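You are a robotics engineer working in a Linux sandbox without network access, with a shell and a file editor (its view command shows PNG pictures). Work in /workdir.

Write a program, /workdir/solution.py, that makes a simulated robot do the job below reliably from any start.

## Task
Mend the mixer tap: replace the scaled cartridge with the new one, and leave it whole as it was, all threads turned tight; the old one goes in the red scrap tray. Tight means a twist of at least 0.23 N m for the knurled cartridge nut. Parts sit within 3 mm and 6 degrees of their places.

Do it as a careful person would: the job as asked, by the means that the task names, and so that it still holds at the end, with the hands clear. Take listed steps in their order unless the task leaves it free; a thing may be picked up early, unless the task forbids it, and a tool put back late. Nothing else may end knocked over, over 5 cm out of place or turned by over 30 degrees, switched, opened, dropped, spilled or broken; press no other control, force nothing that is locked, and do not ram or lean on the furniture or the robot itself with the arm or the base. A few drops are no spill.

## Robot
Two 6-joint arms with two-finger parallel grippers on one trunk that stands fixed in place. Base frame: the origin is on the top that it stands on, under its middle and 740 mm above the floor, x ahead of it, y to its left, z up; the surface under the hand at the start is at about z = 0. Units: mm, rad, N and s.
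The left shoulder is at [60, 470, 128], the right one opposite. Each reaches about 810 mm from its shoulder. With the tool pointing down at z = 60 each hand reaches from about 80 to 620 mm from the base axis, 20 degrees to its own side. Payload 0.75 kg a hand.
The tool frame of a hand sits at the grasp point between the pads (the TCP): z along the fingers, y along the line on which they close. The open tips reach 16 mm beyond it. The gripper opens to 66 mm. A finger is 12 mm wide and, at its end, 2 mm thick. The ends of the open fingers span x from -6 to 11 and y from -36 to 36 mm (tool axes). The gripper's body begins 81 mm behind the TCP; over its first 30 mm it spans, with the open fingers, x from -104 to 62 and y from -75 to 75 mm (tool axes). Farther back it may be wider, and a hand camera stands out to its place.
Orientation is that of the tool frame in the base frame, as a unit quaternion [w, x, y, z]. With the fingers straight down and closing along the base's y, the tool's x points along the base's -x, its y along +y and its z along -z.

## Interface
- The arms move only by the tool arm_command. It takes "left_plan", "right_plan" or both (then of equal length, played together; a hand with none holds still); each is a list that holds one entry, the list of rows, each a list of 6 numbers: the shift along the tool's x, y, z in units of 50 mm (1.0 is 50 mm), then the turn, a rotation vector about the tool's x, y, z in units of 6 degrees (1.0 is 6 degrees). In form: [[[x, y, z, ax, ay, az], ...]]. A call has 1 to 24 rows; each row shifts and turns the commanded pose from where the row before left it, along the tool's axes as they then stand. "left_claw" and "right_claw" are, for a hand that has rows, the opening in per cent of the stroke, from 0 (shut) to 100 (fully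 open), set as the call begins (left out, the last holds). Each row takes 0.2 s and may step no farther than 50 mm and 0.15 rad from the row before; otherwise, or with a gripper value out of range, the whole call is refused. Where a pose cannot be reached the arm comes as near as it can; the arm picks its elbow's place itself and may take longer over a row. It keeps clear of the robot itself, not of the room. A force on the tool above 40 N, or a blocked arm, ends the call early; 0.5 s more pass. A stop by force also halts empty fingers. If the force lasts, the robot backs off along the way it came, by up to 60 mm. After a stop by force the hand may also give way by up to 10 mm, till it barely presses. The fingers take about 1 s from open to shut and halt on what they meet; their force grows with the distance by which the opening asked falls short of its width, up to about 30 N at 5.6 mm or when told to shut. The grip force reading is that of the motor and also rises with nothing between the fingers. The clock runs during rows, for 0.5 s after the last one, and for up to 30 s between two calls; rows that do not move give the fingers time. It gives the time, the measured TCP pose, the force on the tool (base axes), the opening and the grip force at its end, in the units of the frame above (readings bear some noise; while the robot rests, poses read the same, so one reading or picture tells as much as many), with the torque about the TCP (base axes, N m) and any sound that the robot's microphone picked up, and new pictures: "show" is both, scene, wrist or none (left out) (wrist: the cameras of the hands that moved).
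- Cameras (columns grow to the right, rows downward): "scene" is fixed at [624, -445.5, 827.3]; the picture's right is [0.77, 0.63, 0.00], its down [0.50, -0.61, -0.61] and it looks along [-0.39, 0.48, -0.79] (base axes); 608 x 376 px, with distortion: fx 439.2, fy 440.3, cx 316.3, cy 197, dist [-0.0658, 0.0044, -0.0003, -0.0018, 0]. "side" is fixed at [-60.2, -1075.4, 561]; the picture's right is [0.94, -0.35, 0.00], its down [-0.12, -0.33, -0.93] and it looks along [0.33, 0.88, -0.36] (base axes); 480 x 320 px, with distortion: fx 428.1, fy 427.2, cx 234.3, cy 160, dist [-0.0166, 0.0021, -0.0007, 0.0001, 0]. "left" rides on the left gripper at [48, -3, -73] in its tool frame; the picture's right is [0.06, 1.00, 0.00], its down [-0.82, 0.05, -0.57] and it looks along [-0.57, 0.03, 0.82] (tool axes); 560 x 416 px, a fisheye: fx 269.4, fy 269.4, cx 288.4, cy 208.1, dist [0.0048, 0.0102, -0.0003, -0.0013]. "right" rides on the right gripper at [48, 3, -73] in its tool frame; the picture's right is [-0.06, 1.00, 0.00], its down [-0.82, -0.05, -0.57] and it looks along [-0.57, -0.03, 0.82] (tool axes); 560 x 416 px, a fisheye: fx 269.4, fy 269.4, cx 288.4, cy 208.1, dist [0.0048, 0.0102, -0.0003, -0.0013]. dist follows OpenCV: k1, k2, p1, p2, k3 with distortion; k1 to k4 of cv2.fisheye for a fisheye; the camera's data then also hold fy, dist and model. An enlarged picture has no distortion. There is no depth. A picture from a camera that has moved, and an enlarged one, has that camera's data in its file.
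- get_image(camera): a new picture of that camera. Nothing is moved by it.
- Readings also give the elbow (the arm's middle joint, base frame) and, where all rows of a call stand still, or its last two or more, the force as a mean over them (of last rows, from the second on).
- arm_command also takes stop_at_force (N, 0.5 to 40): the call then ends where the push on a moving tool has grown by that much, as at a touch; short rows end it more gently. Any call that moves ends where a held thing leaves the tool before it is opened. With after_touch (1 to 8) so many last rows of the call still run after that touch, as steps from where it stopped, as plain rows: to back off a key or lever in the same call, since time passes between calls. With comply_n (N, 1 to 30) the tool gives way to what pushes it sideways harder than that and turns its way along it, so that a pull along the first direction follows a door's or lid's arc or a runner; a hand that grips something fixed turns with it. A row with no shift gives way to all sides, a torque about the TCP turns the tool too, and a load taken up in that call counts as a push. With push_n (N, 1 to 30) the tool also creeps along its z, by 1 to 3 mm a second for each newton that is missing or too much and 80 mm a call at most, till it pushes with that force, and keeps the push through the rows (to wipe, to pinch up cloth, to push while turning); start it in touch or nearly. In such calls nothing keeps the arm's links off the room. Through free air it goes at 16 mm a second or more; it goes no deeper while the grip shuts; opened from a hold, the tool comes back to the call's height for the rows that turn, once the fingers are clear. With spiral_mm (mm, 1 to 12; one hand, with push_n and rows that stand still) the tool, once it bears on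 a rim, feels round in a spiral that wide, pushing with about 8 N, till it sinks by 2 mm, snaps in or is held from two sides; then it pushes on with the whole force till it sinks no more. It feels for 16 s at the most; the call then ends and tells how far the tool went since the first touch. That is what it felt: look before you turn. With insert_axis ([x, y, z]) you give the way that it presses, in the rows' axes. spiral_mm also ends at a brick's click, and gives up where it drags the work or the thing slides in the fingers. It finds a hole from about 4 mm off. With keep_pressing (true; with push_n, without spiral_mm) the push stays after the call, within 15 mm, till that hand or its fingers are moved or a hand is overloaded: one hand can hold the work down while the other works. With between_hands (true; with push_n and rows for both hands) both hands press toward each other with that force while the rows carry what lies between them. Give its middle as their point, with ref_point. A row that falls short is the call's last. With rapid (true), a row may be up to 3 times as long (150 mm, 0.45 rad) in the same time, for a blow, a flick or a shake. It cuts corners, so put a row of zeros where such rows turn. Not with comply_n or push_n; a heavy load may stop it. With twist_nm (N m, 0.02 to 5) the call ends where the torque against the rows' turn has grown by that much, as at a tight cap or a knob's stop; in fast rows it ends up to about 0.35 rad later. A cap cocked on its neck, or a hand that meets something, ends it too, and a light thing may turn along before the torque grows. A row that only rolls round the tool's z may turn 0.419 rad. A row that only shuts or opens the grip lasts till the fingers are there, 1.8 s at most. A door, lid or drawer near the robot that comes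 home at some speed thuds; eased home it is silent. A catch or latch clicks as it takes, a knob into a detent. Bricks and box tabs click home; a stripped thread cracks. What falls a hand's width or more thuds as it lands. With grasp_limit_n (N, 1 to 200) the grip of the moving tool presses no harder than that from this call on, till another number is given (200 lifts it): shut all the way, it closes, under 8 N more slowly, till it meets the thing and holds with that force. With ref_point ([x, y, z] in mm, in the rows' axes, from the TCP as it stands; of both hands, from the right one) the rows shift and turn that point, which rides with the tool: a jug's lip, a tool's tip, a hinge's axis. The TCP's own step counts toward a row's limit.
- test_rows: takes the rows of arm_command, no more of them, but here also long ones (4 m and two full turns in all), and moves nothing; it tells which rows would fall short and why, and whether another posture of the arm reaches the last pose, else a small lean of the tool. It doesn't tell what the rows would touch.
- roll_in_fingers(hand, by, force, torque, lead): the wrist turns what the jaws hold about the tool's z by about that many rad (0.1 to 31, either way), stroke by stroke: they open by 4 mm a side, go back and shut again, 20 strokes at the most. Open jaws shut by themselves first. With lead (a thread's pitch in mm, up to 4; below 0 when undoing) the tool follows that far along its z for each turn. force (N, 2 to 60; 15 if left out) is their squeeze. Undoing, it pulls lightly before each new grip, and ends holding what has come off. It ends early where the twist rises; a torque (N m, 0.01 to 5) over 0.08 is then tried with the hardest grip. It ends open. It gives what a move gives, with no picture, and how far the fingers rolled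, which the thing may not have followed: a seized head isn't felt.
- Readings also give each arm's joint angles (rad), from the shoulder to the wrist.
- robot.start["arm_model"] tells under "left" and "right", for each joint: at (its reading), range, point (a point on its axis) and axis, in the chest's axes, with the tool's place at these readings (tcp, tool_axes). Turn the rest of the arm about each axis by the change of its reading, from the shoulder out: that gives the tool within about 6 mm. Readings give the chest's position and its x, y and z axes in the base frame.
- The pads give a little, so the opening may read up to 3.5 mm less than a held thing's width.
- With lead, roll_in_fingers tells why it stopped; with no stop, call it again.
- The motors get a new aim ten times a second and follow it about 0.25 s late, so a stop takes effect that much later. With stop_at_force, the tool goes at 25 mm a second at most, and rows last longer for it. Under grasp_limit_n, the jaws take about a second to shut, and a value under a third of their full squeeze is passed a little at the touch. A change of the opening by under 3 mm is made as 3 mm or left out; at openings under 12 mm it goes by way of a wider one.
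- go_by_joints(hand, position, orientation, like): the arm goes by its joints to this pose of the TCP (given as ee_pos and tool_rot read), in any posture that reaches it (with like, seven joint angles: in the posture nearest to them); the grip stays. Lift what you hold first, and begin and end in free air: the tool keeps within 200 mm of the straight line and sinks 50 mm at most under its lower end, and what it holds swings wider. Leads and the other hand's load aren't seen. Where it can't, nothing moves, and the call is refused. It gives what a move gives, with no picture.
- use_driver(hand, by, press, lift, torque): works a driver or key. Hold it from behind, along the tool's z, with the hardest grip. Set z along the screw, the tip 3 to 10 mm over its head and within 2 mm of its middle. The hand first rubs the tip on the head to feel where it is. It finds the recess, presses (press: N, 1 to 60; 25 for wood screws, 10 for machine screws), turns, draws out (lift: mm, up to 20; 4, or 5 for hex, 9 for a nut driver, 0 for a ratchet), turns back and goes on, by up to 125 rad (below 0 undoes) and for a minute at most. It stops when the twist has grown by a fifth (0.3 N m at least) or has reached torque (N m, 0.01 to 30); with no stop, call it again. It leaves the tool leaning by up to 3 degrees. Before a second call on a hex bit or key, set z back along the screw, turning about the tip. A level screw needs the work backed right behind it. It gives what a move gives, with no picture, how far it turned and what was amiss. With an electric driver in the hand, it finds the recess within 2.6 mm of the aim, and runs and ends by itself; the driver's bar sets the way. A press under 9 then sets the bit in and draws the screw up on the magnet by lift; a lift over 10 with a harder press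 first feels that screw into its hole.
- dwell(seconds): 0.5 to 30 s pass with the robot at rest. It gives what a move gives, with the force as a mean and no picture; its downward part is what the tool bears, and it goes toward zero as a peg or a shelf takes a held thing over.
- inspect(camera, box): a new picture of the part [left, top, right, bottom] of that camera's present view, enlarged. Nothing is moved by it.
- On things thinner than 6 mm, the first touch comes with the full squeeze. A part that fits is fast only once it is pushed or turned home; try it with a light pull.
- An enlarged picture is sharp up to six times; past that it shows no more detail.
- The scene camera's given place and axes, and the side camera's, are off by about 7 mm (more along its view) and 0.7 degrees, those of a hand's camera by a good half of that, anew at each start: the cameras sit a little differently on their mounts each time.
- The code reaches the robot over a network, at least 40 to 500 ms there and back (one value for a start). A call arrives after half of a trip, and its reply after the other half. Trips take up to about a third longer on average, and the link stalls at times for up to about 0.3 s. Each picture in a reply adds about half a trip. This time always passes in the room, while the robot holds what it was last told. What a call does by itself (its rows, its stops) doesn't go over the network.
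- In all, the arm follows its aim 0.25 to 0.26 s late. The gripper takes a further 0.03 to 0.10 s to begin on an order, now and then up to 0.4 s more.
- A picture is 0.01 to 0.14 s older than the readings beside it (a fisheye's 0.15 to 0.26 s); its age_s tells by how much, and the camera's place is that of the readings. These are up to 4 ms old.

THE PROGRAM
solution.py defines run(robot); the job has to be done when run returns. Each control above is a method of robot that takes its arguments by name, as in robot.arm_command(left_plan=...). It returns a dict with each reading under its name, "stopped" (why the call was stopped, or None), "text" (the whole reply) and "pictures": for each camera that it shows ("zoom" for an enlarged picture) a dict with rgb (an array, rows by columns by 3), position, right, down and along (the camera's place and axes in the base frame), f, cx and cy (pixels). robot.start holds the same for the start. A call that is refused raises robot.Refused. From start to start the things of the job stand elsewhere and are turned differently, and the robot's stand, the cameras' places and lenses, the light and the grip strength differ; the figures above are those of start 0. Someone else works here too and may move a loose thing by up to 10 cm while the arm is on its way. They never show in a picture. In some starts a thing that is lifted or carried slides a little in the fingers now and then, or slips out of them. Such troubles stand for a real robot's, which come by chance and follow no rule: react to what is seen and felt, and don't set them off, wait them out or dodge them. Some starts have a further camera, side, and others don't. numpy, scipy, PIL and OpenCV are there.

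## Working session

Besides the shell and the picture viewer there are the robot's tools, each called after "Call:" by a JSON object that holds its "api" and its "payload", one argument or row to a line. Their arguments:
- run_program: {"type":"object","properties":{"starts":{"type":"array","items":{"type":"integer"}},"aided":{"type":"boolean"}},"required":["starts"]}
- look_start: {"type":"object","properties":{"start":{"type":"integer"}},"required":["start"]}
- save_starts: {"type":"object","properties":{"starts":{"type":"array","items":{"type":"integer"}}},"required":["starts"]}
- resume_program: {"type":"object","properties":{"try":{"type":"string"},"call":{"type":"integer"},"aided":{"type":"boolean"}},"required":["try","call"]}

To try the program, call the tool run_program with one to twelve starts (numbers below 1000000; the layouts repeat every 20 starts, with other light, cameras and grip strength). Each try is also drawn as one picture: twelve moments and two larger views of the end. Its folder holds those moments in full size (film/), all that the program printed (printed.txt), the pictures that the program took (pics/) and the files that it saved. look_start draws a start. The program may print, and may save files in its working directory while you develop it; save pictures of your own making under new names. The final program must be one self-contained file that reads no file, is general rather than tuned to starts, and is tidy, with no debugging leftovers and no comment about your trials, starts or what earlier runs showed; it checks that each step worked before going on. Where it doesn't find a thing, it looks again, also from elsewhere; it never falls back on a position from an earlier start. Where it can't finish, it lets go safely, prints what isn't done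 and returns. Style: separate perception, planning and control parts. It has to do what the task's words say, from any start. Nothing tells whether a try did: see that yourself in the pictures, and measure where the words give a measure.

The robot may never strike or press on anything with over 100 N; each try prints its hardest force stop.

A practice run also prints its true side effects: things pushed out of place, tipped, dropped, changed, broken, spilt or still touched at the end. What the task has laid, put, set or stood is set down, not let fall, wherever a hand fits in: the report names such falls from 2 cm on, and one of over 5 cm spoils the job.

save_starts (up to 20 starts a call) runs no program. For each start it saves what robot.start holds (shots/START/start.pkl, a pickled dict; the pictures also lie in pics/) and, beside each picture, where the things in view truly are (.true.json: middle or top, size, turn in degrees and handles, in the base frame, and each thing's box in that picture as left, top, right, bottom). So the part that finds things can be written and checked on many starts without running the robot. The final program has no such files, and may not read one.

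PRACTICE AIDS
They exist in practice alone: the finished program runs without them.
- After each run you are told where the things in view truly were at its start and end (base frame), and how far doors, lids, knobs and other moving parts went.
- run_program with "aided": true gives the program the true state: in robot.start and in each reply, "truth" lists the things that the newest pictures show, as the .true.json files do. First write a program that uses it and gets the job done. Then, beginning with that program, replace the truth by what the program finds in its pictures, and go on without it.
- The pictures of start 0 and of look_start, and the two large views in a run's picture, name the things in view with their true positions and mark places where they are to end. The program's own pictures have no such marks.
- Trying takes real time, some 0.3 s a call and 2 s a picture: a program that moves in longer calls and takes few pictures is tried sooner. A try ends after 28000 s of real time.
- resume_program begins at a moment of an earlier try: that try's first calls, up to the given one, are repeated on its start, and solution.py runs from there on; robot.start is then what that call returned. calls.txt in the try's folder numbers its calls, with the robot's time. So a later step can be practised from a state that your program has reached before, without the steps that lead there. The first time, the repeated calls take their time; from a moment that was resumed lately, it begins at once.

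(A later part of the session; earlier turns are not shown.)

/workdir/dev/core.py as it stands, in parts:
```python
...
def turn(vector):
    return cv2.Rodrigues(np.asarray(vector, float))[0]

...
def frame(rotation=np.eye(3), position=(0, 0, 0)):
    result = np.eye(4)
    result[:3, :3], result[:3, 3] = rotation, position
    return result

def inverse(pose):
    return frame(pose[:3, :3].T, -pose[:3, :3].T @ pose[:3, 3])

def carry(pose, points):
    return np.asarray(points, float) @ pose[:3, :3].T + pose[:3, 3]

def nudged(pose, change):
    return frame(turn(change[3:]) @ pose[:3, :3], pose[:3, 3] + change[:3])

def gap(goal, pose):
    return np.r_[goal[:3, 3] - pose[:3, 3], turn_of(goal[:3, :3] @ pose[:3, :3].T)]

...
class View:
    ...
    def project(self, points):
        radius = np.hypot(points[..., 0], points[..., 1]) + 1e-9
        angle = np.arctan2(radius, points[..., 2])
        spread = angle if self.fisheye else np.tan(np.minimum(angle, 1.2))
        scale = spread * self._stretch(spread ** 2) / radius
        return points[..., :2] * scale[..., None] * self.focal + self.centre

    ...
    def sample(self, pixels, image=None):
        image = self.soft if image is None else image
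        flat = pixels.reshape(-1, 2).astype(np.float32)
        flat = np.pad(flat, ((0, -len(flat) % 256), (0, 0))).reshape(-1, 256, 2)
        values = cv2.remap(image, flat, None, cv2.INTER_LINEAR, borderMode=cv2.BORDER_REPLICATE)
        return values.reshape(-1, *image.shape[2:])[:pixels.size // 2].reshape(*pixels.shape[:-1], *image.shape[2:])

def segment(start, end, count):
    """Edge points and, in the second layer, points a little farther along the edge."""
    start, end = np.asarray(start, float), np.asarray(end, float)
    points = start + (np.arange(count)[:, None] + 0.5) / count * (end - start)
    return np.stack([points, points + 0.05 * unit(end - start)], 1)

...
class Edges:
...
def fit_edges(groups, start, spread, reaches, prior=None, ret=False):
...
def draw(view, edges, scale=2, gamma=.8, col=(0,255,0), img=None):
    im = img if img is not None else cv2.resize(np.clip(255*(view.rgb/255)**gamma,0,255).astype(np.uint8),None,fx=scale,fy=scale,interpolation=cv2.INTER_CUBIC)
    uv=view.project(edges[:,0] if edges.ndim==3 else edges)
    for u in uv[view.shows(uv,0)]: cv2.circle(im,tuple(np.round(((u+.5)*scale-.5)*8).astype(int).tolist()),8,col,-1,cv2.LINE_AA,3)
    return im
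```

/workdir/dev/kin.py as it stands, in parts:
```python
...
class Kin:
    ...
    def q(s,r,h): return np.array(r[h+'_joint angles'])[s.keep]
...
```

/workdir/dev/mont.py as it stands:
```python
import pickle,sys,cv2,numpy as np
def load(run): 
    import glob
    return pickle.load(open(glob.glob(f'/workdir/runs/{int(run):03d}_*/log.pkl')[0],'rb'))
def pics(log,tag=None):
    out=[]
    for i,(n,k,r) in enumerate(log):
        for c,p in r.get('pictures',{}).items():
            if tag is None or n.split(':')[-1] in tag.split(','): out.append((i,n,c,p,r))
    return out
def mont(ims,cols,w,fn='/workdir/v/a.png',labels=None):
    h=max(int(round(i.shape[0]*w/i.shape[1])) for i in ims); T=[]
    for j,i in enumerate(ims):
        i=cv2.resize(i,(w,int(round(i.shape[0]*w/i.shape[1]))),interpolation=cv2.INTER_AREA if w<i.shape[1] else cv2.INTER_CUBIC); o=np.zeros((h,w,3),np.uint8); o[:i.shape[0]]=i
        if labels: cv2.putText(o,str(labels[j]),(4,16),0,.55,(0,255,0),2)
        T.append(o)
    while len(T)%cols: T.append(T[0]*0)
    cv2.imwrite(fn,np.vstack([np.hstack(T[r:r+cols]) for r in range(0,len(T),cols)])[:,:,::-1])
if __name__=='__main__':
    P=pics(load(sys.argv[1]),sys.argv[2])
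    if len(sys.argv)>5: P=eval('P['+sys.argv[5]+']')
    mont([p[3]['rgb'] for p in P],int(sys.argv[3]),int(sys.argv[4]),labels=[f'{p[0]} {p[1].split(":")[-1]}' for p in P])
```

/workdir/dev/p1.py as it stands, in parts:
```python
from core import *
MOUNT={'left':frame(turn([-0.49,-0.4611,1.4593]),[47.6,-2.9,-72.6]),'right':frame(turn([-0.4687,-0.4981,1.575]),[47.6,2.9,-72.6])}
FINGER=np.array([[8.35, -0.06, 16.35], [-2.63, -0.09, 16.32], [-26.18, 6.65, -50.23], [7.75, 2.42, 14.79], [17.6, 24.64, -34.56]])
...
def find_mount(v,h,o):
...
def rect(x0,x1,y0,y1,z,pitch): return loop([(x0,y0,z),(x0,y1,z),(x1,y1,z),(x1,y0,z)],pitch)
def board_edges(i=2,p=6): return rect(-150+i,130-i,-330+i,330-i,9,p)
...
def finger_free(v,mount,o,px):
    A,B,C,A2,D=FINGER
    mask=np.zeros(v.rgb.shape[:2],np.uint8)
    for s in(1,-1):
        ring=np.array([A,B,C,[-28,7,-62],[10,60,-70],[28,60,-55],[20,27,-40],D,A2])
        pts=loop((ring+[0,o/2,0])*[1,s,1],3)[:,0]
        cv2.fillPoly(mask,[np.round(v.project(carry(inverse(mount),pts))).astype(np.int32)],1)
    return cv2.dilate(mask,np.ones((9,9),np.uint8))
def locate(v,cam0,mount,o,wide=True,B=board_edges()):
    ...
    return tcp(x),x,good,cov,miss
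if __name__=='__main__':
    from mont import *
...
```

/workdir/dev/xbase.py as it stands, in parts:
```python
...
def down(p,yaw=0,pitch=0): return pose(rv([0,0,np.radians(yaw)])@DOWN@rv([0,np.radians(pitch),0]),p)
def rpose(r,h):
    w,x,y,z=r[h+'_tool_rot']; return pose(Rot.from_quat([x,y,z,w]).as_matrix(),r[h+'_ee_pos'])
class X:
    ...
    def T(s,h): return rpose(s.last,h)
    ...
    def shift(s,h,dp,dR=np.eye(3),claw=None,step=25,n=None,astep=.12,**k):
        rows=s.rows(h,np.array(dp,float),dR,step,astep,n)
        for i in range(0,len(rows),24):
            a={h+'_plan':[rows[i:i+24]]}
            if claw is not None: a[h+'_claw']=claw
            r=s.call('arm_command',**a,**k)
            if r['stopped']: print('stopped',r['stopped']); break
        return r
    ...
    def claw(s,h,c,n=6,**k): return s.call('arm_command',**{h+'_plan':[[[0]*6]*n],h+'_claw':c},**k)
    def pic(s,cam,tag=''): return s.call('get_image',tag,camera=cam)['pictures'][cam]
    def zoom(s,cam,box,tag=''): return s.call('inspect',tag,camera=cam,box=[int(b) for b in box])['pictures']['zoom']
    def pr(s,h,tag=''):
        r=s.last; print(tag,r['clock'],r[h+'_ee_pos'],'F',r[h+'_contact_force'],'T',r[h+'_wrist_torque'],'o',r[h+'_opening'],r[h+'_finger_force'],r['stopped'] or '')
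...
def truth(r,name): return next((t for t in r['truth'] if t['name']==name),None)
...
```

View /workdir/v/a.png

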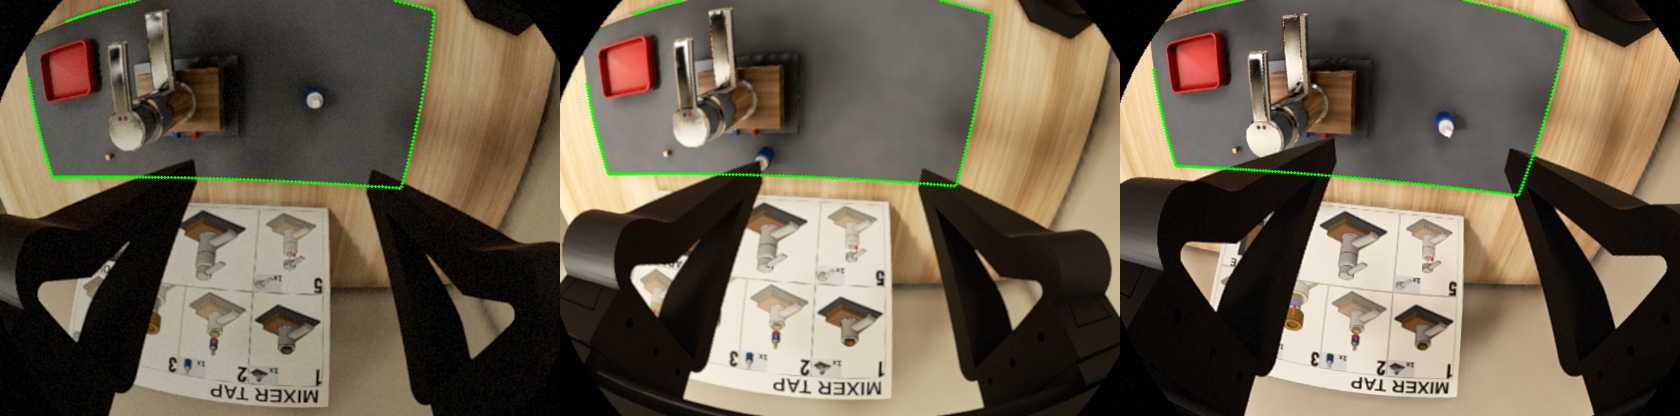

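```bash
cd /workdir/dev; cat > t_geo.py <<'EOF'
from p1 import *
from mont import *
from xbase import rpose
from kin import Kin
L=load(4); tap=np.array([320,30,0.]); h='right'
m,f=find_mount(View(L[0][2]['pictures'][h]),h,66); K=Kin(L[0][2],h)
F=pics(L,'f'); Z=pics(L,'z'); cams=[]
for (i,n,c,p,r) in F:
    v=View(p); T=frame(position=-tap)@rpose(r['state'],h)
    cam,x,good,cov,miss=locate(v,T@m,m,66); cams.append(cam)
    print(i,K.q(r['state'],h),x*[1,1,1,57,57,57],f'{good.mean():.2f} {miss[good].std():.2f}',np.sqrt(np.diag(cov))*[1,1,1,57,57,57])
def ring(r,z,n=60,c=(0,0)):
    a=np.arange(n)*2*np.pi/n; return np.stack([np.c_[c[0]+r*np.cos(a+d),c[1]+r*np.sin(a+d),np.full(n,z)] for d in(0,-.002)],1)
E=np.concatenate([rect(-40,40,-55,55,41,3),rect(-55,55,-75,75,15,4),ring(20,167),ring(24,107),ring(24,141),ring(27,43)])
mont([draw(View(Z[k][3]),carry(inverse(cams[k]),E)) for k in(0,5,6,7,10,12)],3,640)
pickle.dump(cams,open('cams4.pkl','wb'))
EOF
python3 t_geo.py
```

```text
4 [1.08 0.77 0.22 0.   2.16 1.07] [-1.75 10.86  4.1   0.53 -1.39 -4.63] 1.00 0.18 [1.11 1.05 0.23 0.1  0.19 0.05]
8 [1.08 0.78 0.21 0.   2.16 1.08] [-1.65 10.81  4.    0.57 -1.38 -4.68] 1.00 0.17 [1.08 1.04 0.23 0.1  0.18 0.05]
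12 [1.08 0.81 0.21 0.   2.12 1.08] [-1.59 10.79  3.35  0.44 -1.35 -4.62] 1.00 0.17 [1.03 1.03 0.2  0.1  0.18 0.05]
16 [1.08 0.82 0.21 0.   2.11 0.98] [-1.54 10.66  3.41  0.53 -1.38 -4.63] 0.98 0.17 [0.89 1.23 0.2  0.12 0.16 0.06]
20 [1.08 0.82 0.24 0.   2.09 0.81] [-2.28  1.47  2.07  1.29 -1.55 -4.02] 1.00 0.19 [0.95 1.65 0.28 0.15 0.16 0.07]
24 [ 1.09  0.85  0.23 -0.    2.05  0.35] [-7.24  7.39  3.59  1.02 -2.4  -4.33] 1.00 0.13 [2.16 1.78 0.41 0.09 0.43 0.05]
28 [ 0.89  0.21  1.52  0.45  0.97 -0.85] [-1.07 -1.6   3.56  0.56  0.76 -3.56] 0.72 0.10 [6.53 6.19 0.34 0.1  1.34 0.06]
32 [ 0.8   0.16  1.9   1.07  0.66 -1.52] [-5.11 -0.37 -0.29 -0.44  1.01 -3.02] 0.62 0.19 [1.27 0.88 0.17 0.06 0.27 0.06]
36 [ 1.27  0.04  2.03 -0.8   0.48  1.1 ] [-10.57   2.64   3.44   3.06   1.46  -1.06] 0.87 0.08 [0.65 2.18 0.63 0.06 0.19 0.08]
40 [1.   0.45 0.92 0.   1.77 0.99] [-0.32  7.62  3.45  0.48 -1.37 -4.25] 1.00 0.12 [0.88 0.75 0.27 0.07 0.17 0.04]
44 [1.05 0.84 0.22 0.   2.08 1.52] [-2.72  8.99  5.11  0.85 -1.53 -4.21] 1.00 0.08 [1.35 1.04 0.35 0.12 0.26 0.07]
48 [1.05 0.86 0.21 0.   2.08 1.64] [-2.19  9.62  3.89  0.74 -1.49 -4.24] 1.00 0.10 [0.92 0.95 0.3  0.11 0.17 0.06]
52 [0.8  0.5  1.29 0.   1.36 0.79] [ 0.13 -0.36  0.51  0.92 -1.91 -3.39] 1.00 0.11 [5.58 8.76 6.91 1.81 0.89 1.09]
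56 [ 0.99  0.08  1.9  -0.01  1.15  0.99] [-3.12  4.13  2.54  0.89 -1.53 -3.43] 1.00 0.07 [1.43 1.35 0.71 0.24 0.35 0.3 ]
```

View /workdir/v/a.png

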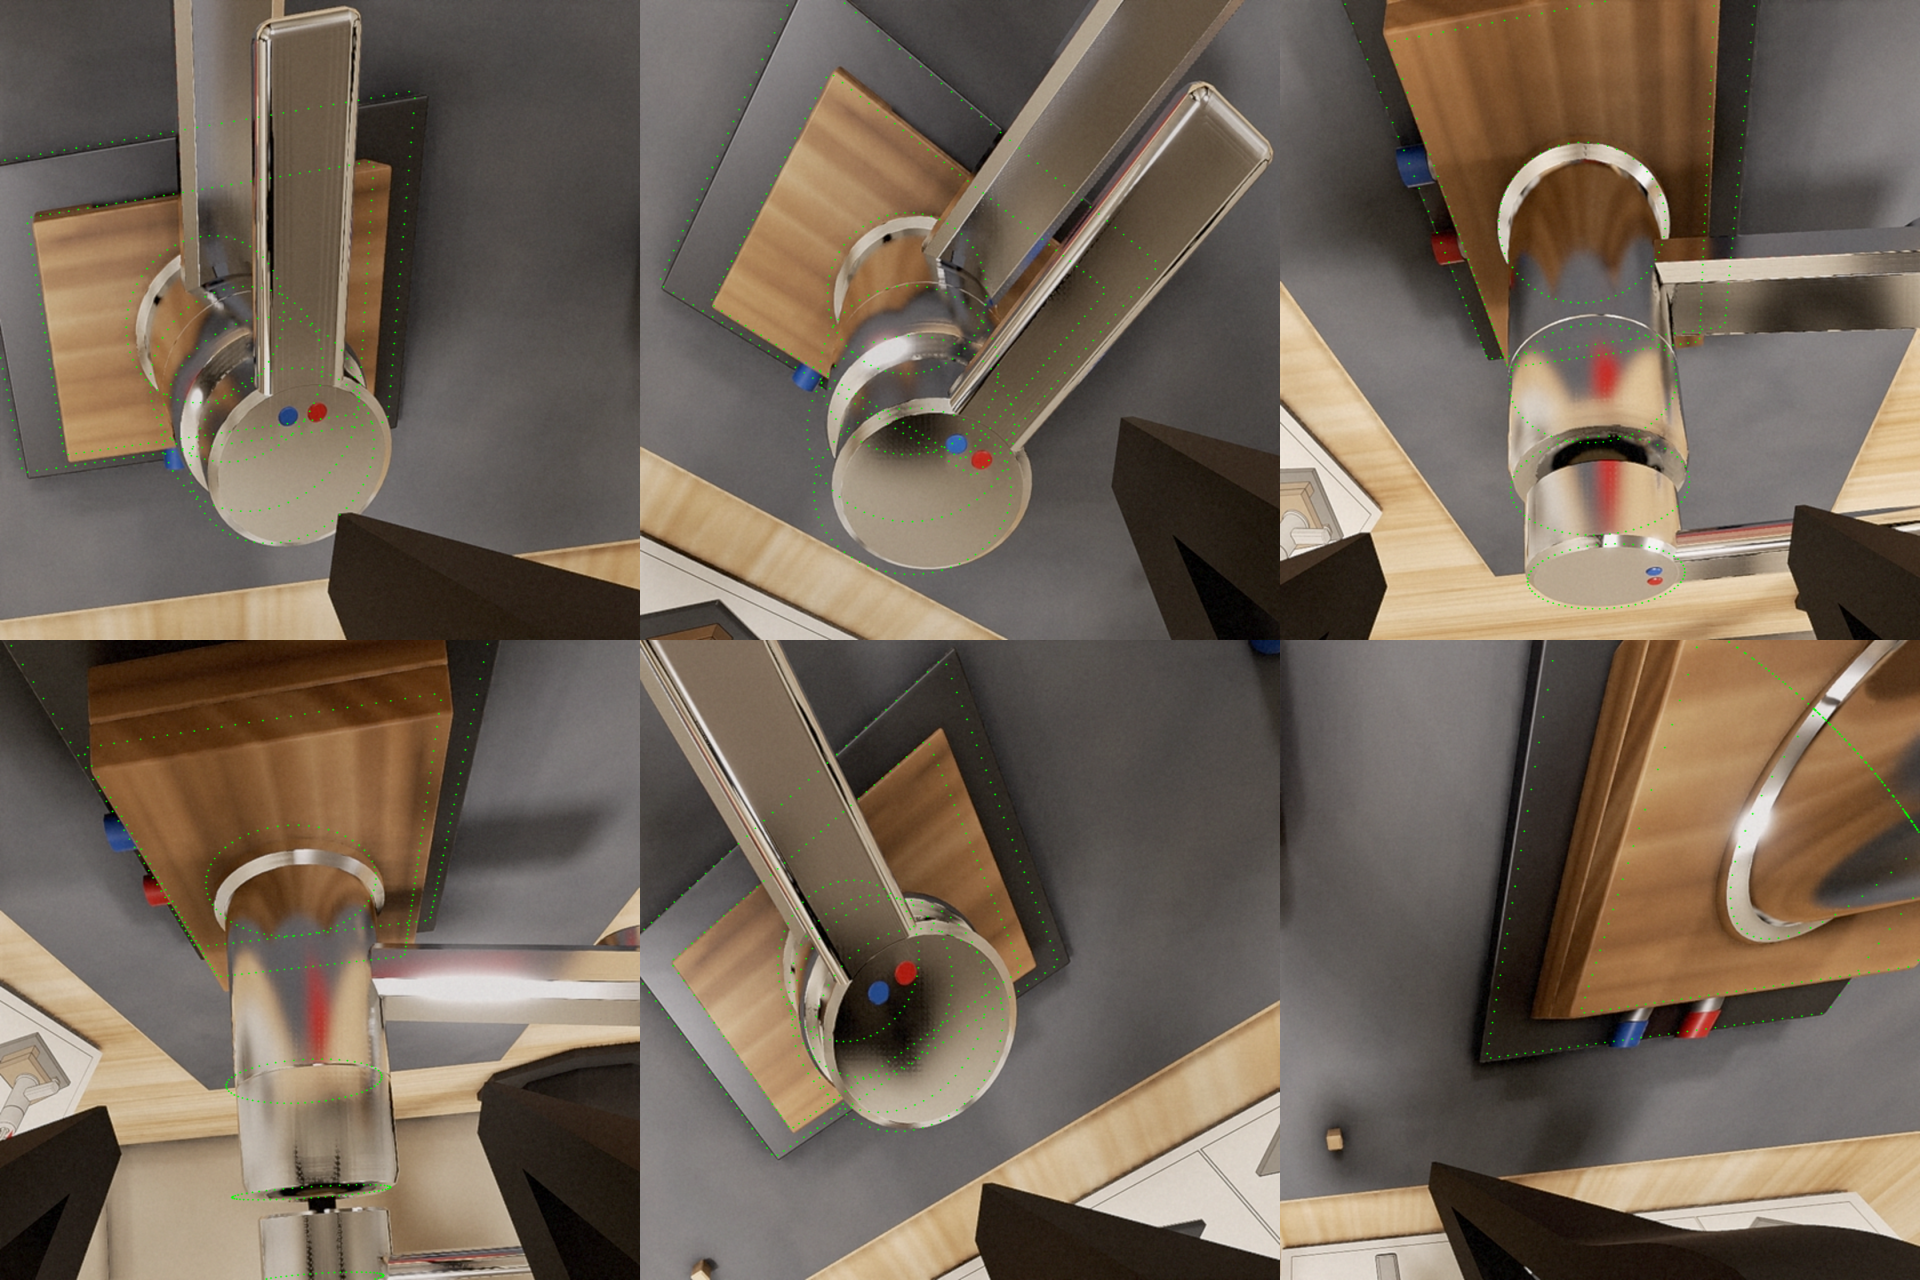

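```bash
cd /workdir/dev; cat > t_geo2.py <<'EOF'
from p1 import *
from mont import *
from xbase import rpose
L=load(4); tap=np.array([320,30,0.]); h='right'
m,f=find_mount(View(L[0][2]['pictures'][h]),h,66)
F=pics(L,'f'); Z=pics(L,'z'); cams=pickle.load(open('cams4.pkl','rb'))
def ring(r,z,n=60,c=(0,0)):
    a=np.arange(n)*2*np.pi/n; return np.stack([np.c_[c[0]+r*np.cos(a+d),c[1]+r*np.sin(a+d),np.full(n,z)] for d in(0,-.002)],1)
def hidden(P,eye):
    t=np.linspace(.02,1,60)[:,None,None]; Q=P+(eye-P)*t; r=np.hypot(Q[...,0],Q[...,1]); z=Q[...,2]
    return (((r<26)&(z>45)&(z<169))|((Q[...,0]<0)&(Q[...,0]>-114)&(abs(Q[...,1])<17)&(z>60)&(z<100))|((Q[...,0]<0)&(Q[...,0]>-80)&(abs(Q[...,1])<11)&(z>156)&(z<169))).any(0)
def block(g):
    return np.concatenate([segment(a,b,30) for a,b in zip(*(lambda c:(c,np.roll(c,-1,0)))(np.array([(g[0],-g[2],g[3]),(g[0],g[2],g[3]),(g[1],g[2],g[3]),(g[1],-g[2],g[3])])))])
def bseen(g,eye):
    P=block(g)[:,0]; return ~hidden(P,eye)&np.repeat([eye[0]>g[0],eye[1]<g[2],eye[0]<g[1],eye[1]>-g[2]],30)
def wood_inside(b,a): return (b[...,0]-b[...,2])-(a[...,0]-a[...,2])
use=[0,2,3,4,5,9,10,11]
g0=np.array([-40,40,55,45,2,20,165.5,9]); groups=[]
for j,k in enumerate(use):
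    C=lambda x,j=j,k=k: inverse(nudged(cams[k],x[8+6*j:14+6*j]))
    for v in(View(F[k][3]),View(Z[k][3])):
        mask=finger_free(v,m,66,None).astype(np.float32); eye=cams[k][:3,3]
        def G(mod,con,wk,seen=None,v=v,mask=mask,C=C):
            model=lambda x:carry(C(x),mod(x))
            return Edges(v,model,con,wk,seen=lambda x:(v.sample(v.project(model(x)[:,0]),mask)==0)&(seen(x) if seen else True))
        groups.append(G(lambda x:np.concatenate([segment(a,b,n) for a,b,n in zip(*(lambda c:(c,np.roll(c,-1,0)))(np.array([(-150+x[4],-330+x[4],x[7]),(-150+x[4],330-x[4],x[7]),(130-x[4],330-x[4],x[7]),(130-x[4],-330+x[4],x[7])])),[100,45,100,45])]),wood_outside,12))
        groups.append(G(block,wood_inside,12,lambda x,eye=eye:bseen(x,eye)))
        if not v.fisheye: groups.append(G(lambda x:ring(x[5],x[6]),any_step,15,lambda x,eye=eye:(lambda P:(P[:,0]>-15)&((P[:,:2]*(eye[:2]-P[:,:2])).sum(1)<-300))(ring(20,165)[:,0])))
x,good,cov,miss,mk=fit_edges(groups,np.r_[g0,np.zeros(6*len(use))],np.r_[3,3,3,5,2,.01,3,.01,np.tile([5,5,5,.02,.02,.02],len(use))],[14,8,5,3,3],ret=True)
print(x[:8],np.sqrt(np.diag(cov))[:8],good.mean(),miss[good].std())
for j,k in enumerate(use):
    cams[k]=nudged(cams[k],x[8+6*j:14+6*j]); print(k,gap(cams[k]@inverse(m),frame(position=-tap)@rpose(F[k][4]['state'],h))*[1,1,1,57,57,57])
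E=np.concatenate([block(x),ring(20,x[6]),ring(24,107),ring(28,x[3]),rect(-55,55,-75,75,15,4)])
mont([draw(View(Z[k][3]),carry(inverse(cams[k]),E)) for k in(0,5,9)],3,640)
EOF
time python3 t_geo2.py
```

```text
[-40.17  39.89  56.03  45.89   2.56  20.   166.83   9.  ] [0.08 0.14 0.08 0.43 0.11 0.01 0.23 0.01] 0.9553291536050157 0.33515290213214727
0 [-2.51  6.4   2.72  0.98 -1.36 -4.46]
2 [-2.72  6.2   1.99  0.88 -1.32 -4.39]
3 [-2.7   6.27  2.31  0.94 -1.4  -4.44]
4 [-2.74  5.56  1.88  0.88 -1.41 -4.23]
5 [-2.24  5.45  2.99  0.98 -1.39 -4.29]
9 [-2.03  4.47  1.8   0.8  -1.57 -4.13]
10 [-2.55  6.64  2.67  0.87 -1.43 -4.24]
11 [-2.43  6.98  0.97  0.71 -1.4  -4.24]
real	0m2.255s
user	0m2.800s
sys	0m0.175s
```

View /workdir/v/a.png

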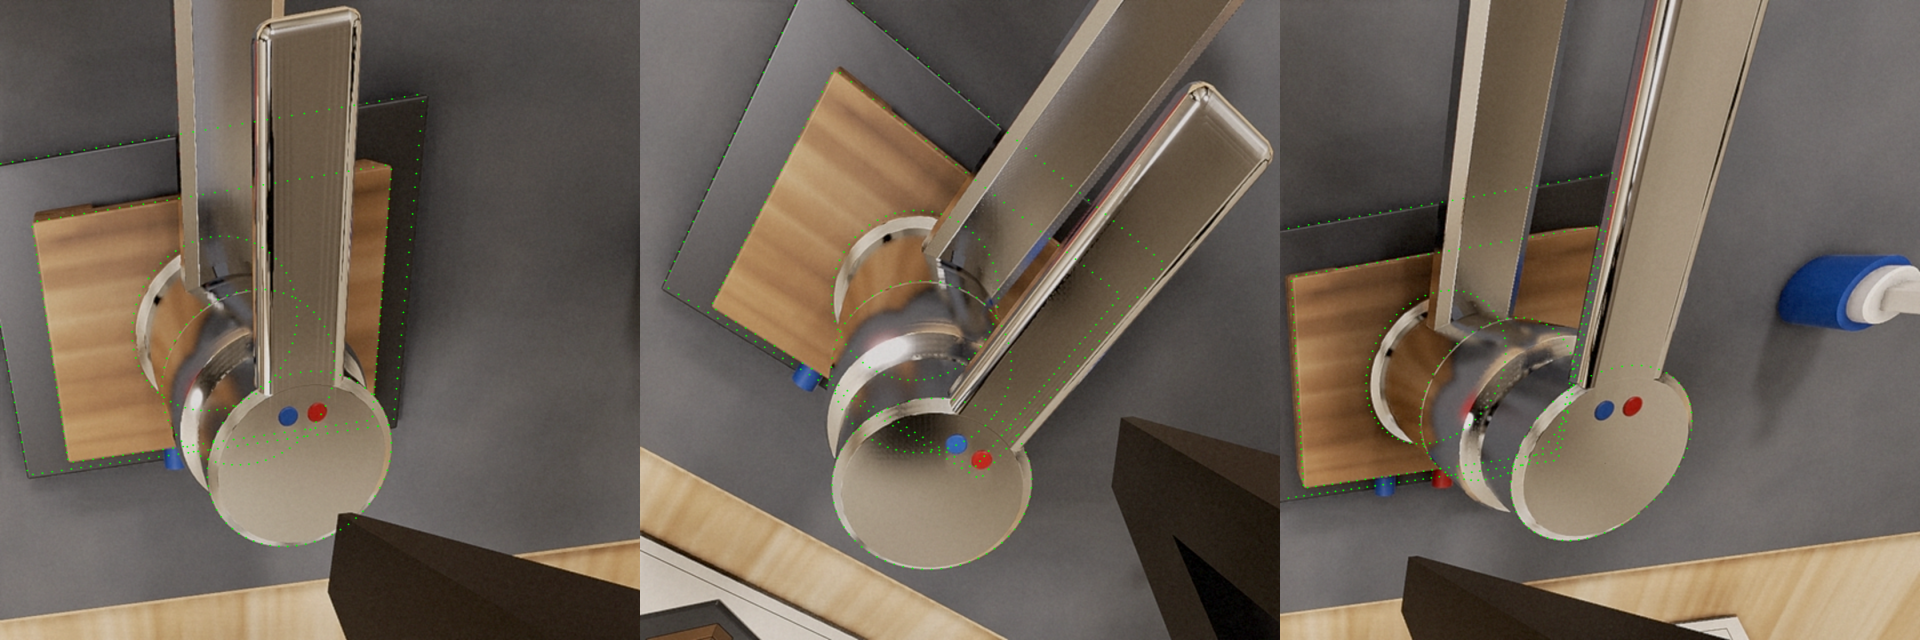

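```bash
cd /workdir/dev; python3 - <<'EOF'
s=open('p1.py').read().split("if __name__")[0].replace("from core import *\n","")
s+='''
def ring(r,z,n=60,c=(0,0)):
    a=np.arange(n)*2*np.pi/n; return np.stack([np.c_[c[0]+r*np.cos(a+d),c[1]+r*np.sin(a+d),np.full(n,z)] for d in(0,-.002)],1)
def hidden(P,eye):
    t=np.linspace(.02,1,60)[:,None,None]; Q=P+(eye-P)*t; r=np.hypot(Q[...,0],Q[...,1]); z=Q[...,2]
    return (((r<26)&(z>47)&(z<169))|((Q[...,0]<0)&(Q[...,0]>-114)&(abs(Q[...,1])<17)&(z>60)&(z<100))|((Q[...,0]<0)&(Q[...,0]>-80)&(abs(Q[...,1])<11)&(z>156)&(z<169))).any(0)
_b=np.array([(-40,-56,46),(-40,56,46),(40,56,46),(40,-56,46.)])
BLOCK=np.concatenate([segment(a,b,30) for a,b in zip(_b,np.roll(_b,-1,0))])
def wood_inside(b,a): return (b[...,0]-b[...,2])-(a[...,0]-a[...,2])
def locate2(views,T,mount,o,reaches=(14,8,4,3),spread=(6,.03)):
    groups=[]; eye=(T@mount)[:3,3]; B=board_edges(2.5)
    bs=~hidden(BLOCK[:,0],eye)&np.repeat([eye[0]>-40,eye[1]<56,eye[0]<40,eye[1]>-56],30); ds=~hidden(B[:,0],eye)
    for v in views:
        mask=finger_free(v,mount,o,None).astype(np.float32)
        for E,con,s0 in((B,wood_outside,ds),(BLOCK,wood_inside,bs)):
            model=lambda x,E=E:carry(inverse(nudged(T,x)@mount),E)
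            groups.append(Edges(v,model,con,12,seen=lambda x,v=v,mask=mask,model=model,s0=s0:s0&(v.sample(v.project(model(x)[:,0]),mask)==0)))
    x,f,n,cov=fit_edges(groups,np.zeros(6),np.repeat(spread,3),reaches)
    return nudged(T,x),f,np.sqrt(np.diag(cov))
class Rig(X):
    def __init__(s,robot,tap):
        X.__init__(s,robot); s.tap=np.array([tap[0],tap[1],0.]); s.err={}; s.mount={}
    def calib(s,h):
        v=View(s.pic(h,'cal')); o=s.last[h+'_opening']; s.mount[h],f=find_mount(v,h,o); s.err[h]=np.zeros(6); T=s.true(h)
        cam,x,good,cov,miss=locate(v,T@s.mount[h],s.mount[h],o)
        T2,f,sd=locate2([v],cam@inverse(s.mount[h]),s.mount[h],o); s.err[h]=gap(T2,T); print('cal',h,s.err[h]*[1,1,1,57,57,57],round(f,2),sd[:3])
    def read(s,h): return frame(position=-s.tap)@s.T(h)
    def true(s,h): return nudged(s.read(h),s.err[h])
    def look(s,h,tag='look',pic=None):
        v=View(pic or s.pic(h,tag)); T,f,sd=locate2([v],s.true(h),s.mount[h],s.last[h+'_opening'],spread=(3,.015)); s.err[h]=gap(T,s.read(h))
        s.log[-1][2]['est']=(h,T,s.mount[h]); print(tag,h,T[:3,3],'err',s.err[h]*[1,1,1,57,57,57],round(f,2),sd[:3]); return T
    def to(s,h,T,it=1,**k):
        for i in range(it):
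            g=gap(T,s.true(h)); r=s.shift(h,g[:3],turn(g[3:]),**k)
        return r
    def zoomat(s,h,P,rad,tag='z'):
        cam=s.true(h)@s.mount[h]; v=View(s.robot.start['pictures'][h] if h in s.robot.start['pictures'] else s.pic(h)); q=carry(inverse(cam),P); c=v.project(q); w=min(150,269*rad/np.linalg.norm(q)); c=np.clip(c,w,[560-w,416-w])
        p=s.zoom(h,[c[0]-w,c[1]-w,c[0]+w,c[1]+w],tag); s.log[-1][2]['est']=(h,s.true(h),s.mount[h]); return p
    def stash(s): pickle.dump(s.log,open('log.pkl','wb')); print('STATE',{h:s.err[h].round(5).tolist() for h in s.err},{h:gap(s.mount[h],np.eye(4)).round(5).tolist() for h in s.mount})
'''
open('xper.py','w').write(s)
EOF
cat > mk.sh <<'EOF'
cat xbase.py core.py xper.py $1 > ../solution.py
EOF
cat > e2.py <<'EOF'
def run(robot):
    x=Rig(robot,truth(robot.start,'cartridge cover')['centre'])
    try:
        x.calib('left'); x.calib('right')
        x.to('right',down([-40,-190,200],60,-30))
        x.to('right',down([-30,-110,150],75,-50),it=2); x.look('right')
        h='left'
        x.to(h,down([0,0,215],0),it=2); x.look(h)
        x.to(h,down([2.5,0,190],0),it=2,claw=85); x.look(h)
        x.to(h,down([2.5,0,167],0),it=3); x.look(h); x.pr(h)
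        x.zoomat('right',[0,0,145],45); x.zoomat(h,[0,0,160],40)
        x.claw(h,0); x.pr(h,'grip'); x.look(h)
        x.zoomat('right',[0,0,145],45); x.zoomat(h,[0,0,160],40)
        for i in range(8):
            x.shift(h,[0,0,3]); x.pr(h)
        x.zoomat('right',[0,0,145],45); x.zoomat(h,[0,0,175],40)
        x.shift(h,[0,0,15]); x.pr(h); x.look(h)
        x.zoomat('right',[0,0,155],45); x.zoomat(h,[0,0,185],40)
    finally: x.stash()
EOF
sh mk.sh e2.py
```

```text
(no output)
```

Call:
{"api": "run_program", "payload": {
  "starts": [16],
  "aided": true
}}

```text
start 16: the program ran to its end; ended at 32 s after 36 calls; force stops 0; side effects: mixer lever is still touched; picture: runs/006_start16/film.png
truly, at the start (base frame, mm): new cartridge middle [317.0, 202.0, 38.0], turned -78.0 degrees; cartridge cover middle [320.0, 30.0, 124.0], turned -90.0 degrees; mixer lever middle [291.0, 30.0, 156.0], turned -90.0 degrees; mixer scrap top [255.0, -175.0, 13.0], turned -90.0 degrees; basin mixer tap middle [292.0, 30.0, 63.0], turned -90.0 degrees; red scrap tray middle [255.0, -175.0, 20.0], turned -90.0 degrees; grey work board middle [310.0, 30.0, 11.0], turned -90.0 degrees; tap leaflet middle [591.0, 32.0, 133.0], turned -90.0 degrees
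truly, at the end (base frame, mm): new cartridge middle [317.0, 202.0, 38.0], turned -78.0 degrees; cartridge cover middle [320.0, 30.0, 124.0], turned -90.0 degrees; mixer lever middle [290.0, 31.0, 199.0], turned -90.0 degrees; scaled cartridge middle [320.0, 30.0, 130.0], turned -90.0 degrees; mixer scrap top [255.0, -175.0, 13.0], turned -90.0 degrees; basin mixer tap middle [292.0, 30.0, 63.0], turned -90.0 degrees; red scrap tray middle [255.0, -175.0, 20.0], turned -90.0 degrees; grey work board middle [310.0, 30.0, 11.0], turned -90.0 degrees; tap leaflet middle [591.0, 32.0, 133.0], turned -90.0 degrees
cal left [-3.09  1.12  4.73 -1.64  1.6  -1.02] 0.97 [0.86 0.56 0.32]
cal right [-2.8   8.51  1.9   0.67 -1.65 -4.51] 0.99 [0.82 0.82 0.28]
look right [ -28.66 -111.29  144.56] err [-1.56  8.51  0.36  0.06  1.74 -3.05] 0.98 [0.51 3.   0.3 ]
look left [  1.87   1.25 214.88] err [-1.53  2.85  4.08 -1.56  1.84 -1.11] 0.94 [0.71 0.17 0.17]
look left [  4.09  -0.43 190.02] err [-0.61  2.47  6.52 -2.12  1.77 -0.8 ] 0.92 [0.85 0.16 0.19]
look left [  2.04  -0.85 167.09] err [-0.06  2.35  4.19 -1.64  2.35 -0.69] 0.92 [1.08 0.15 0.21]
 16.3 [322.1, 26.8, 162.9] F [4.5, -8.6, 1.6] T [-0.05, -0.17, 0.0] o 56.1 0.0 
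grip 19.7 [321.3, 27.8, 163.3] F [-2.1, 4.3, -0.1] T [-0.17, -0.12, 0.03] o 39.3 31.8 
look left [  1.97   0.09 167.34] err [ 0.67  2.29  4.04 -1.59  2.38 -0.65] 0.89 [1.63 0.16 0.21]
 21.9 [321.3, 27.8, 163.3] F [-8.5, 14.8, -10.3] T [-0.53, -0.31, -0.04] o 39.3 31.9 
 22.9 [321.3, 27.7, 163.4] F [-9.1, 16.5, -13.5] T [-0.48, -0.34, 0.0] o 39.3 31.8 
 23.9 [321.3, 27.7, 163.5] F [-9.9, 17.8, -15.1] T [-0.49, -0.37, 0.05] o 39.3 32.4 
 24.8 [321.4, 27.4, 169.9] F [-3.1, 3.5, -5.9] T [-0.32, -0.19, -0.02] o 39.3 31.8 
 25.8 [321.5, 27.1, 174.0] F [-3.8, 7.0, -6.2] T [-0.32, -0.15, 0.0] o 39.3 31.7 
 26.8 [321.0, 27.7, 177.4] F [-3.5, 6.3, -6.4] T [-0.3, -0.2, -0.01] o 39.3 31.5 
 27.7 [321.2, 27.7, 180.7] F [-0.4, 2.4, -4.4] T [-0.3, -0.2, -0.01] o 39.3 32.3 
 28.7 [321.3, 27.5, 186.4] F [-5.6, 10.6, -6.7] T [-0.32, -0.11, -0.02] o 39.3 32.1 
 30.5 [320.4, 28.5, 206.6] F [-9.2, 16.8, -8.8] T [-0.31, -0.16, 0.01] o 39.3 32.7 
look left [ -0.19   1.07 210.64] err [-0.59  2.57  4.04 -1.55  1.99 -0.99] 0.83 [0.78 0.16 0.17]
STATE {'left': [-0.59456, 2.57304, 4.0377, -0.02725, 0.03483, -0.01736], 'right': [-1.55873, 8.50716, 0.35509, 0.0011, 0.03047, -0.05356]} {'left': [44.72437, -1.36118, -70.00105, -0.49246, -0.464, 1.46582], 'right': [46.82258, 6.55573, -67.57552, -0.46736, -0.4962, 1.58096]}
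```

```bash
cd /workdir/dev; python3 mont.py 5 z 4 480; head -20 ../runs/005*/printed.txt; tail -3 ../runs/005*/calls.txt
```

```text
Traceback (most recent call last):
  File "/workdir/dev/mont.py", line 20, in <module>
    P=pics(load(sys.argv[1]),sys.argv[2])
           ~~~~^^^^^^^^^^^^^
  File "/workdir/dev/mont.py", line 4, in load
    return pickle.load(open(glob.glob(f'/workdir/runs/{int(run):03d}_*/log.pkl')[0],'rb'))
                            ~~~~~~~~~~~~~~~~~~~~~~~~~~~~~~~~~~~~~~~~~~~~~~~~~~~~^^^
IndexError: list index out of range
head: cannot open '../runs/005*/printed.txt' for reading: No such file or directory
tail: cannot open '../runs/005*/calls.txt' for reading: No such file or directory
```

View /workdir/v/a.png

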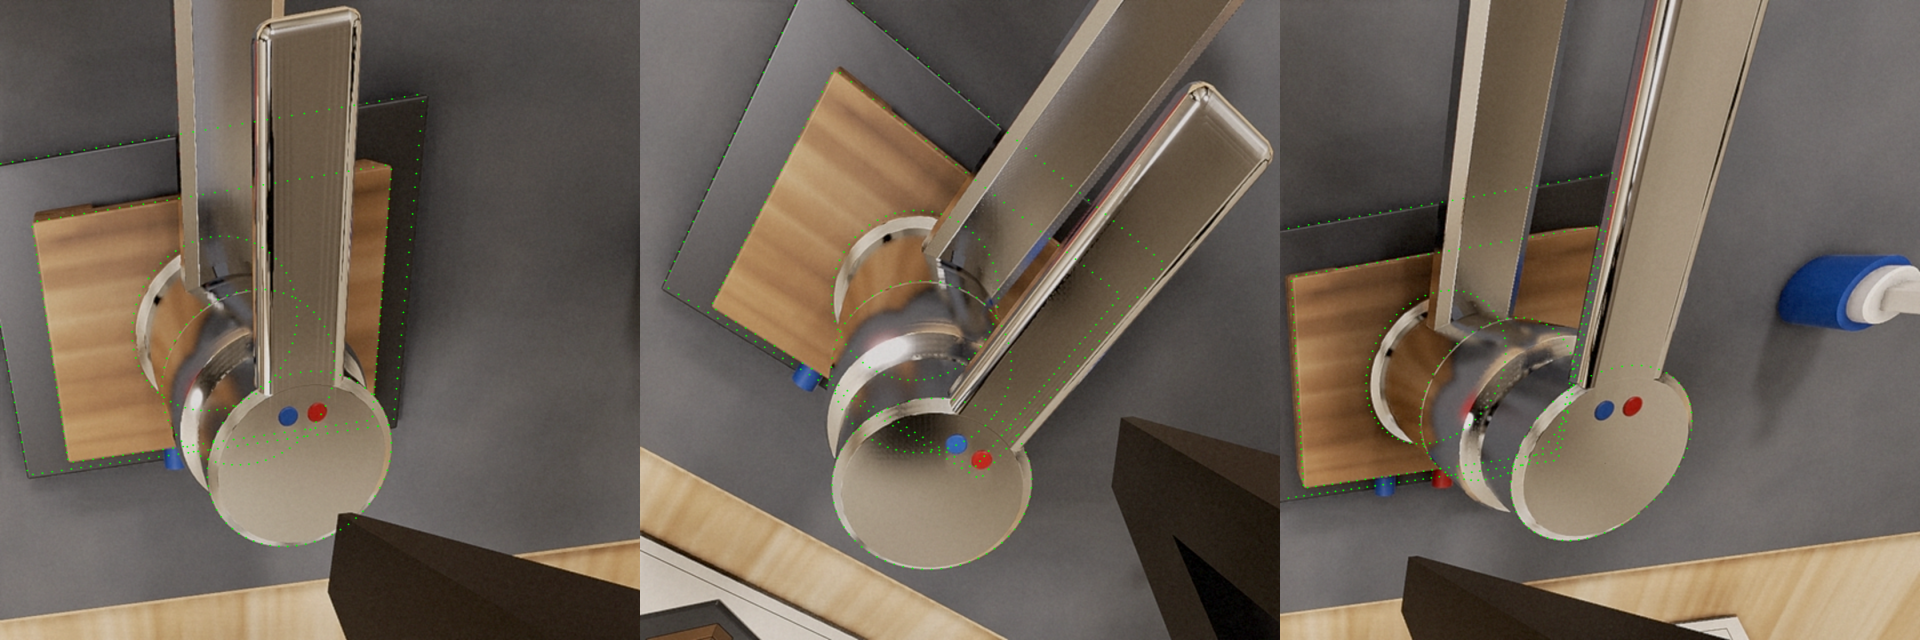

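```bash
cd /workdir/dev; python3 mont.py 6 z 4 440
```

```text
(no output)
```

View /workdir/v/a.png

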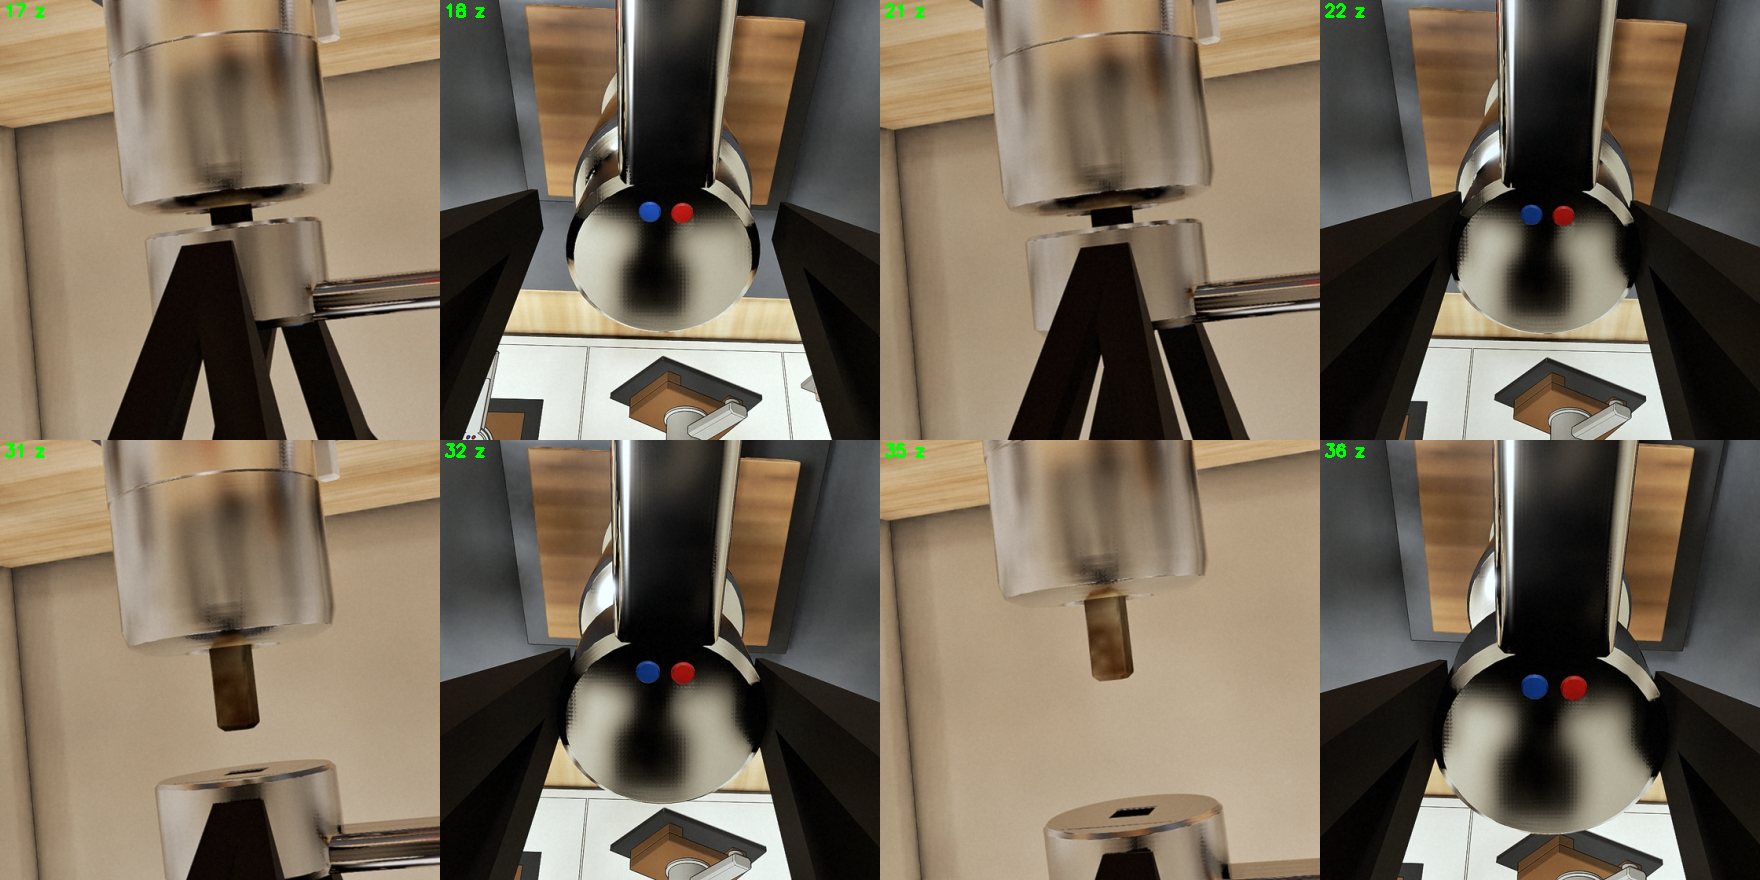

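```bash
cd /workdir/dev; cat >> xper.py <<'EOF'
def resumed(robot,tap,err,mount):
    x=Rig(robot,tap); x.err={h:np.array(e) for h,e in err.items()}; x.mount={h:frame(turn(m[3:]),m[:3]) for h,m in mount.items()}; return x
def _zoomat(s,h,P,rad,tag='z'):
    cam=s.true(h)@s.mount[h]; q=carry(inverse(cam),P); t=np.arctan2(np.hypot(q[0],q[1]),q[2]); c=q[:2]/np.hypot(q[0],q[1])*t*269.4+[288.4,208.1]; w=min(150,269*rad/np.linalg.norm(q)); c=np.clip(c,w,[560-w,416-w])
    p=s.zoom(h,[c[0]-w,c[1]-w,c[0]+w,c[1]+w],tag); s.log[-1][2]['est']=(h,s.true(h),s.mount[h]); return p
Rig.zoomat=_zoomat
def tr(r,*names):
    for t in r.get('truth',[]):
        if any(n in t['name'] for n in names): print('   ',t['name'],t.get('centre'),t.get('size'),t.get('yaw'),t.get('tilt'),t.get('foot_top_z'))
M16={'left': [44.72437, -1.36118, -70.00105, -0.49246, -0.464, 1.46582], 'right': [46.82258, 6.55573, -67.57552, -0.46736, -0.4962, 1.58096]}
E16={'left': [-0.59456, 2.57304, 4.0377, -0.02725, 0.03483, -0.01736], 'right': [-1.55873, 8.50716, 0.35509, 0.0011, 0.03047, -0.05356]}
EOF
cat > e3.py <<'EOF'
def run(robot):
    x=resumed(robot,[320,30],E16,M16); h='left'
    try:
        x.to(h,down([-55,280,200])); x.to(h,down([-55,280,80])); x.look(h); x.to(h,down([-55,280,40]),it=2); x.look(h); x.zoomat(h,[-55,280,30],45)
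        for i in range(6):
            x.shift(h,[0,0,-2.5]); x.pr(h)
        x.claw(h,80); x.shift(h,[0,0,50]); x.zoomat(h,[-70,280,30],60); tr(x.log[-1][2],'lever')
        x.to(h,down([-55,280,200])); x.to(h,down([2.5,0,200]),claw=100); x.look(h); x.zoomat(h,[0,0,140],40)
        x.to(h,down([2.5,0,165]),it=2); x.look(h); x.zoomat(h,[0,0,140],40)
        x.to(h,down([2.5,0,136]),it=3); x.look(h); x.claw(h,0); x.pr(h,'cover');x.zoomat(h,[0,0,140],40)
        for i in range(5):
            x.shift(h,[0,0,3]); x.pr(h)
        x.zoomat('right',[0,0,135],45); tr(x.log[-1][2],'cover','nut')
    finally: x.stash()
EOF
sh mk.sh e3.py
```

```text
(no output)
```

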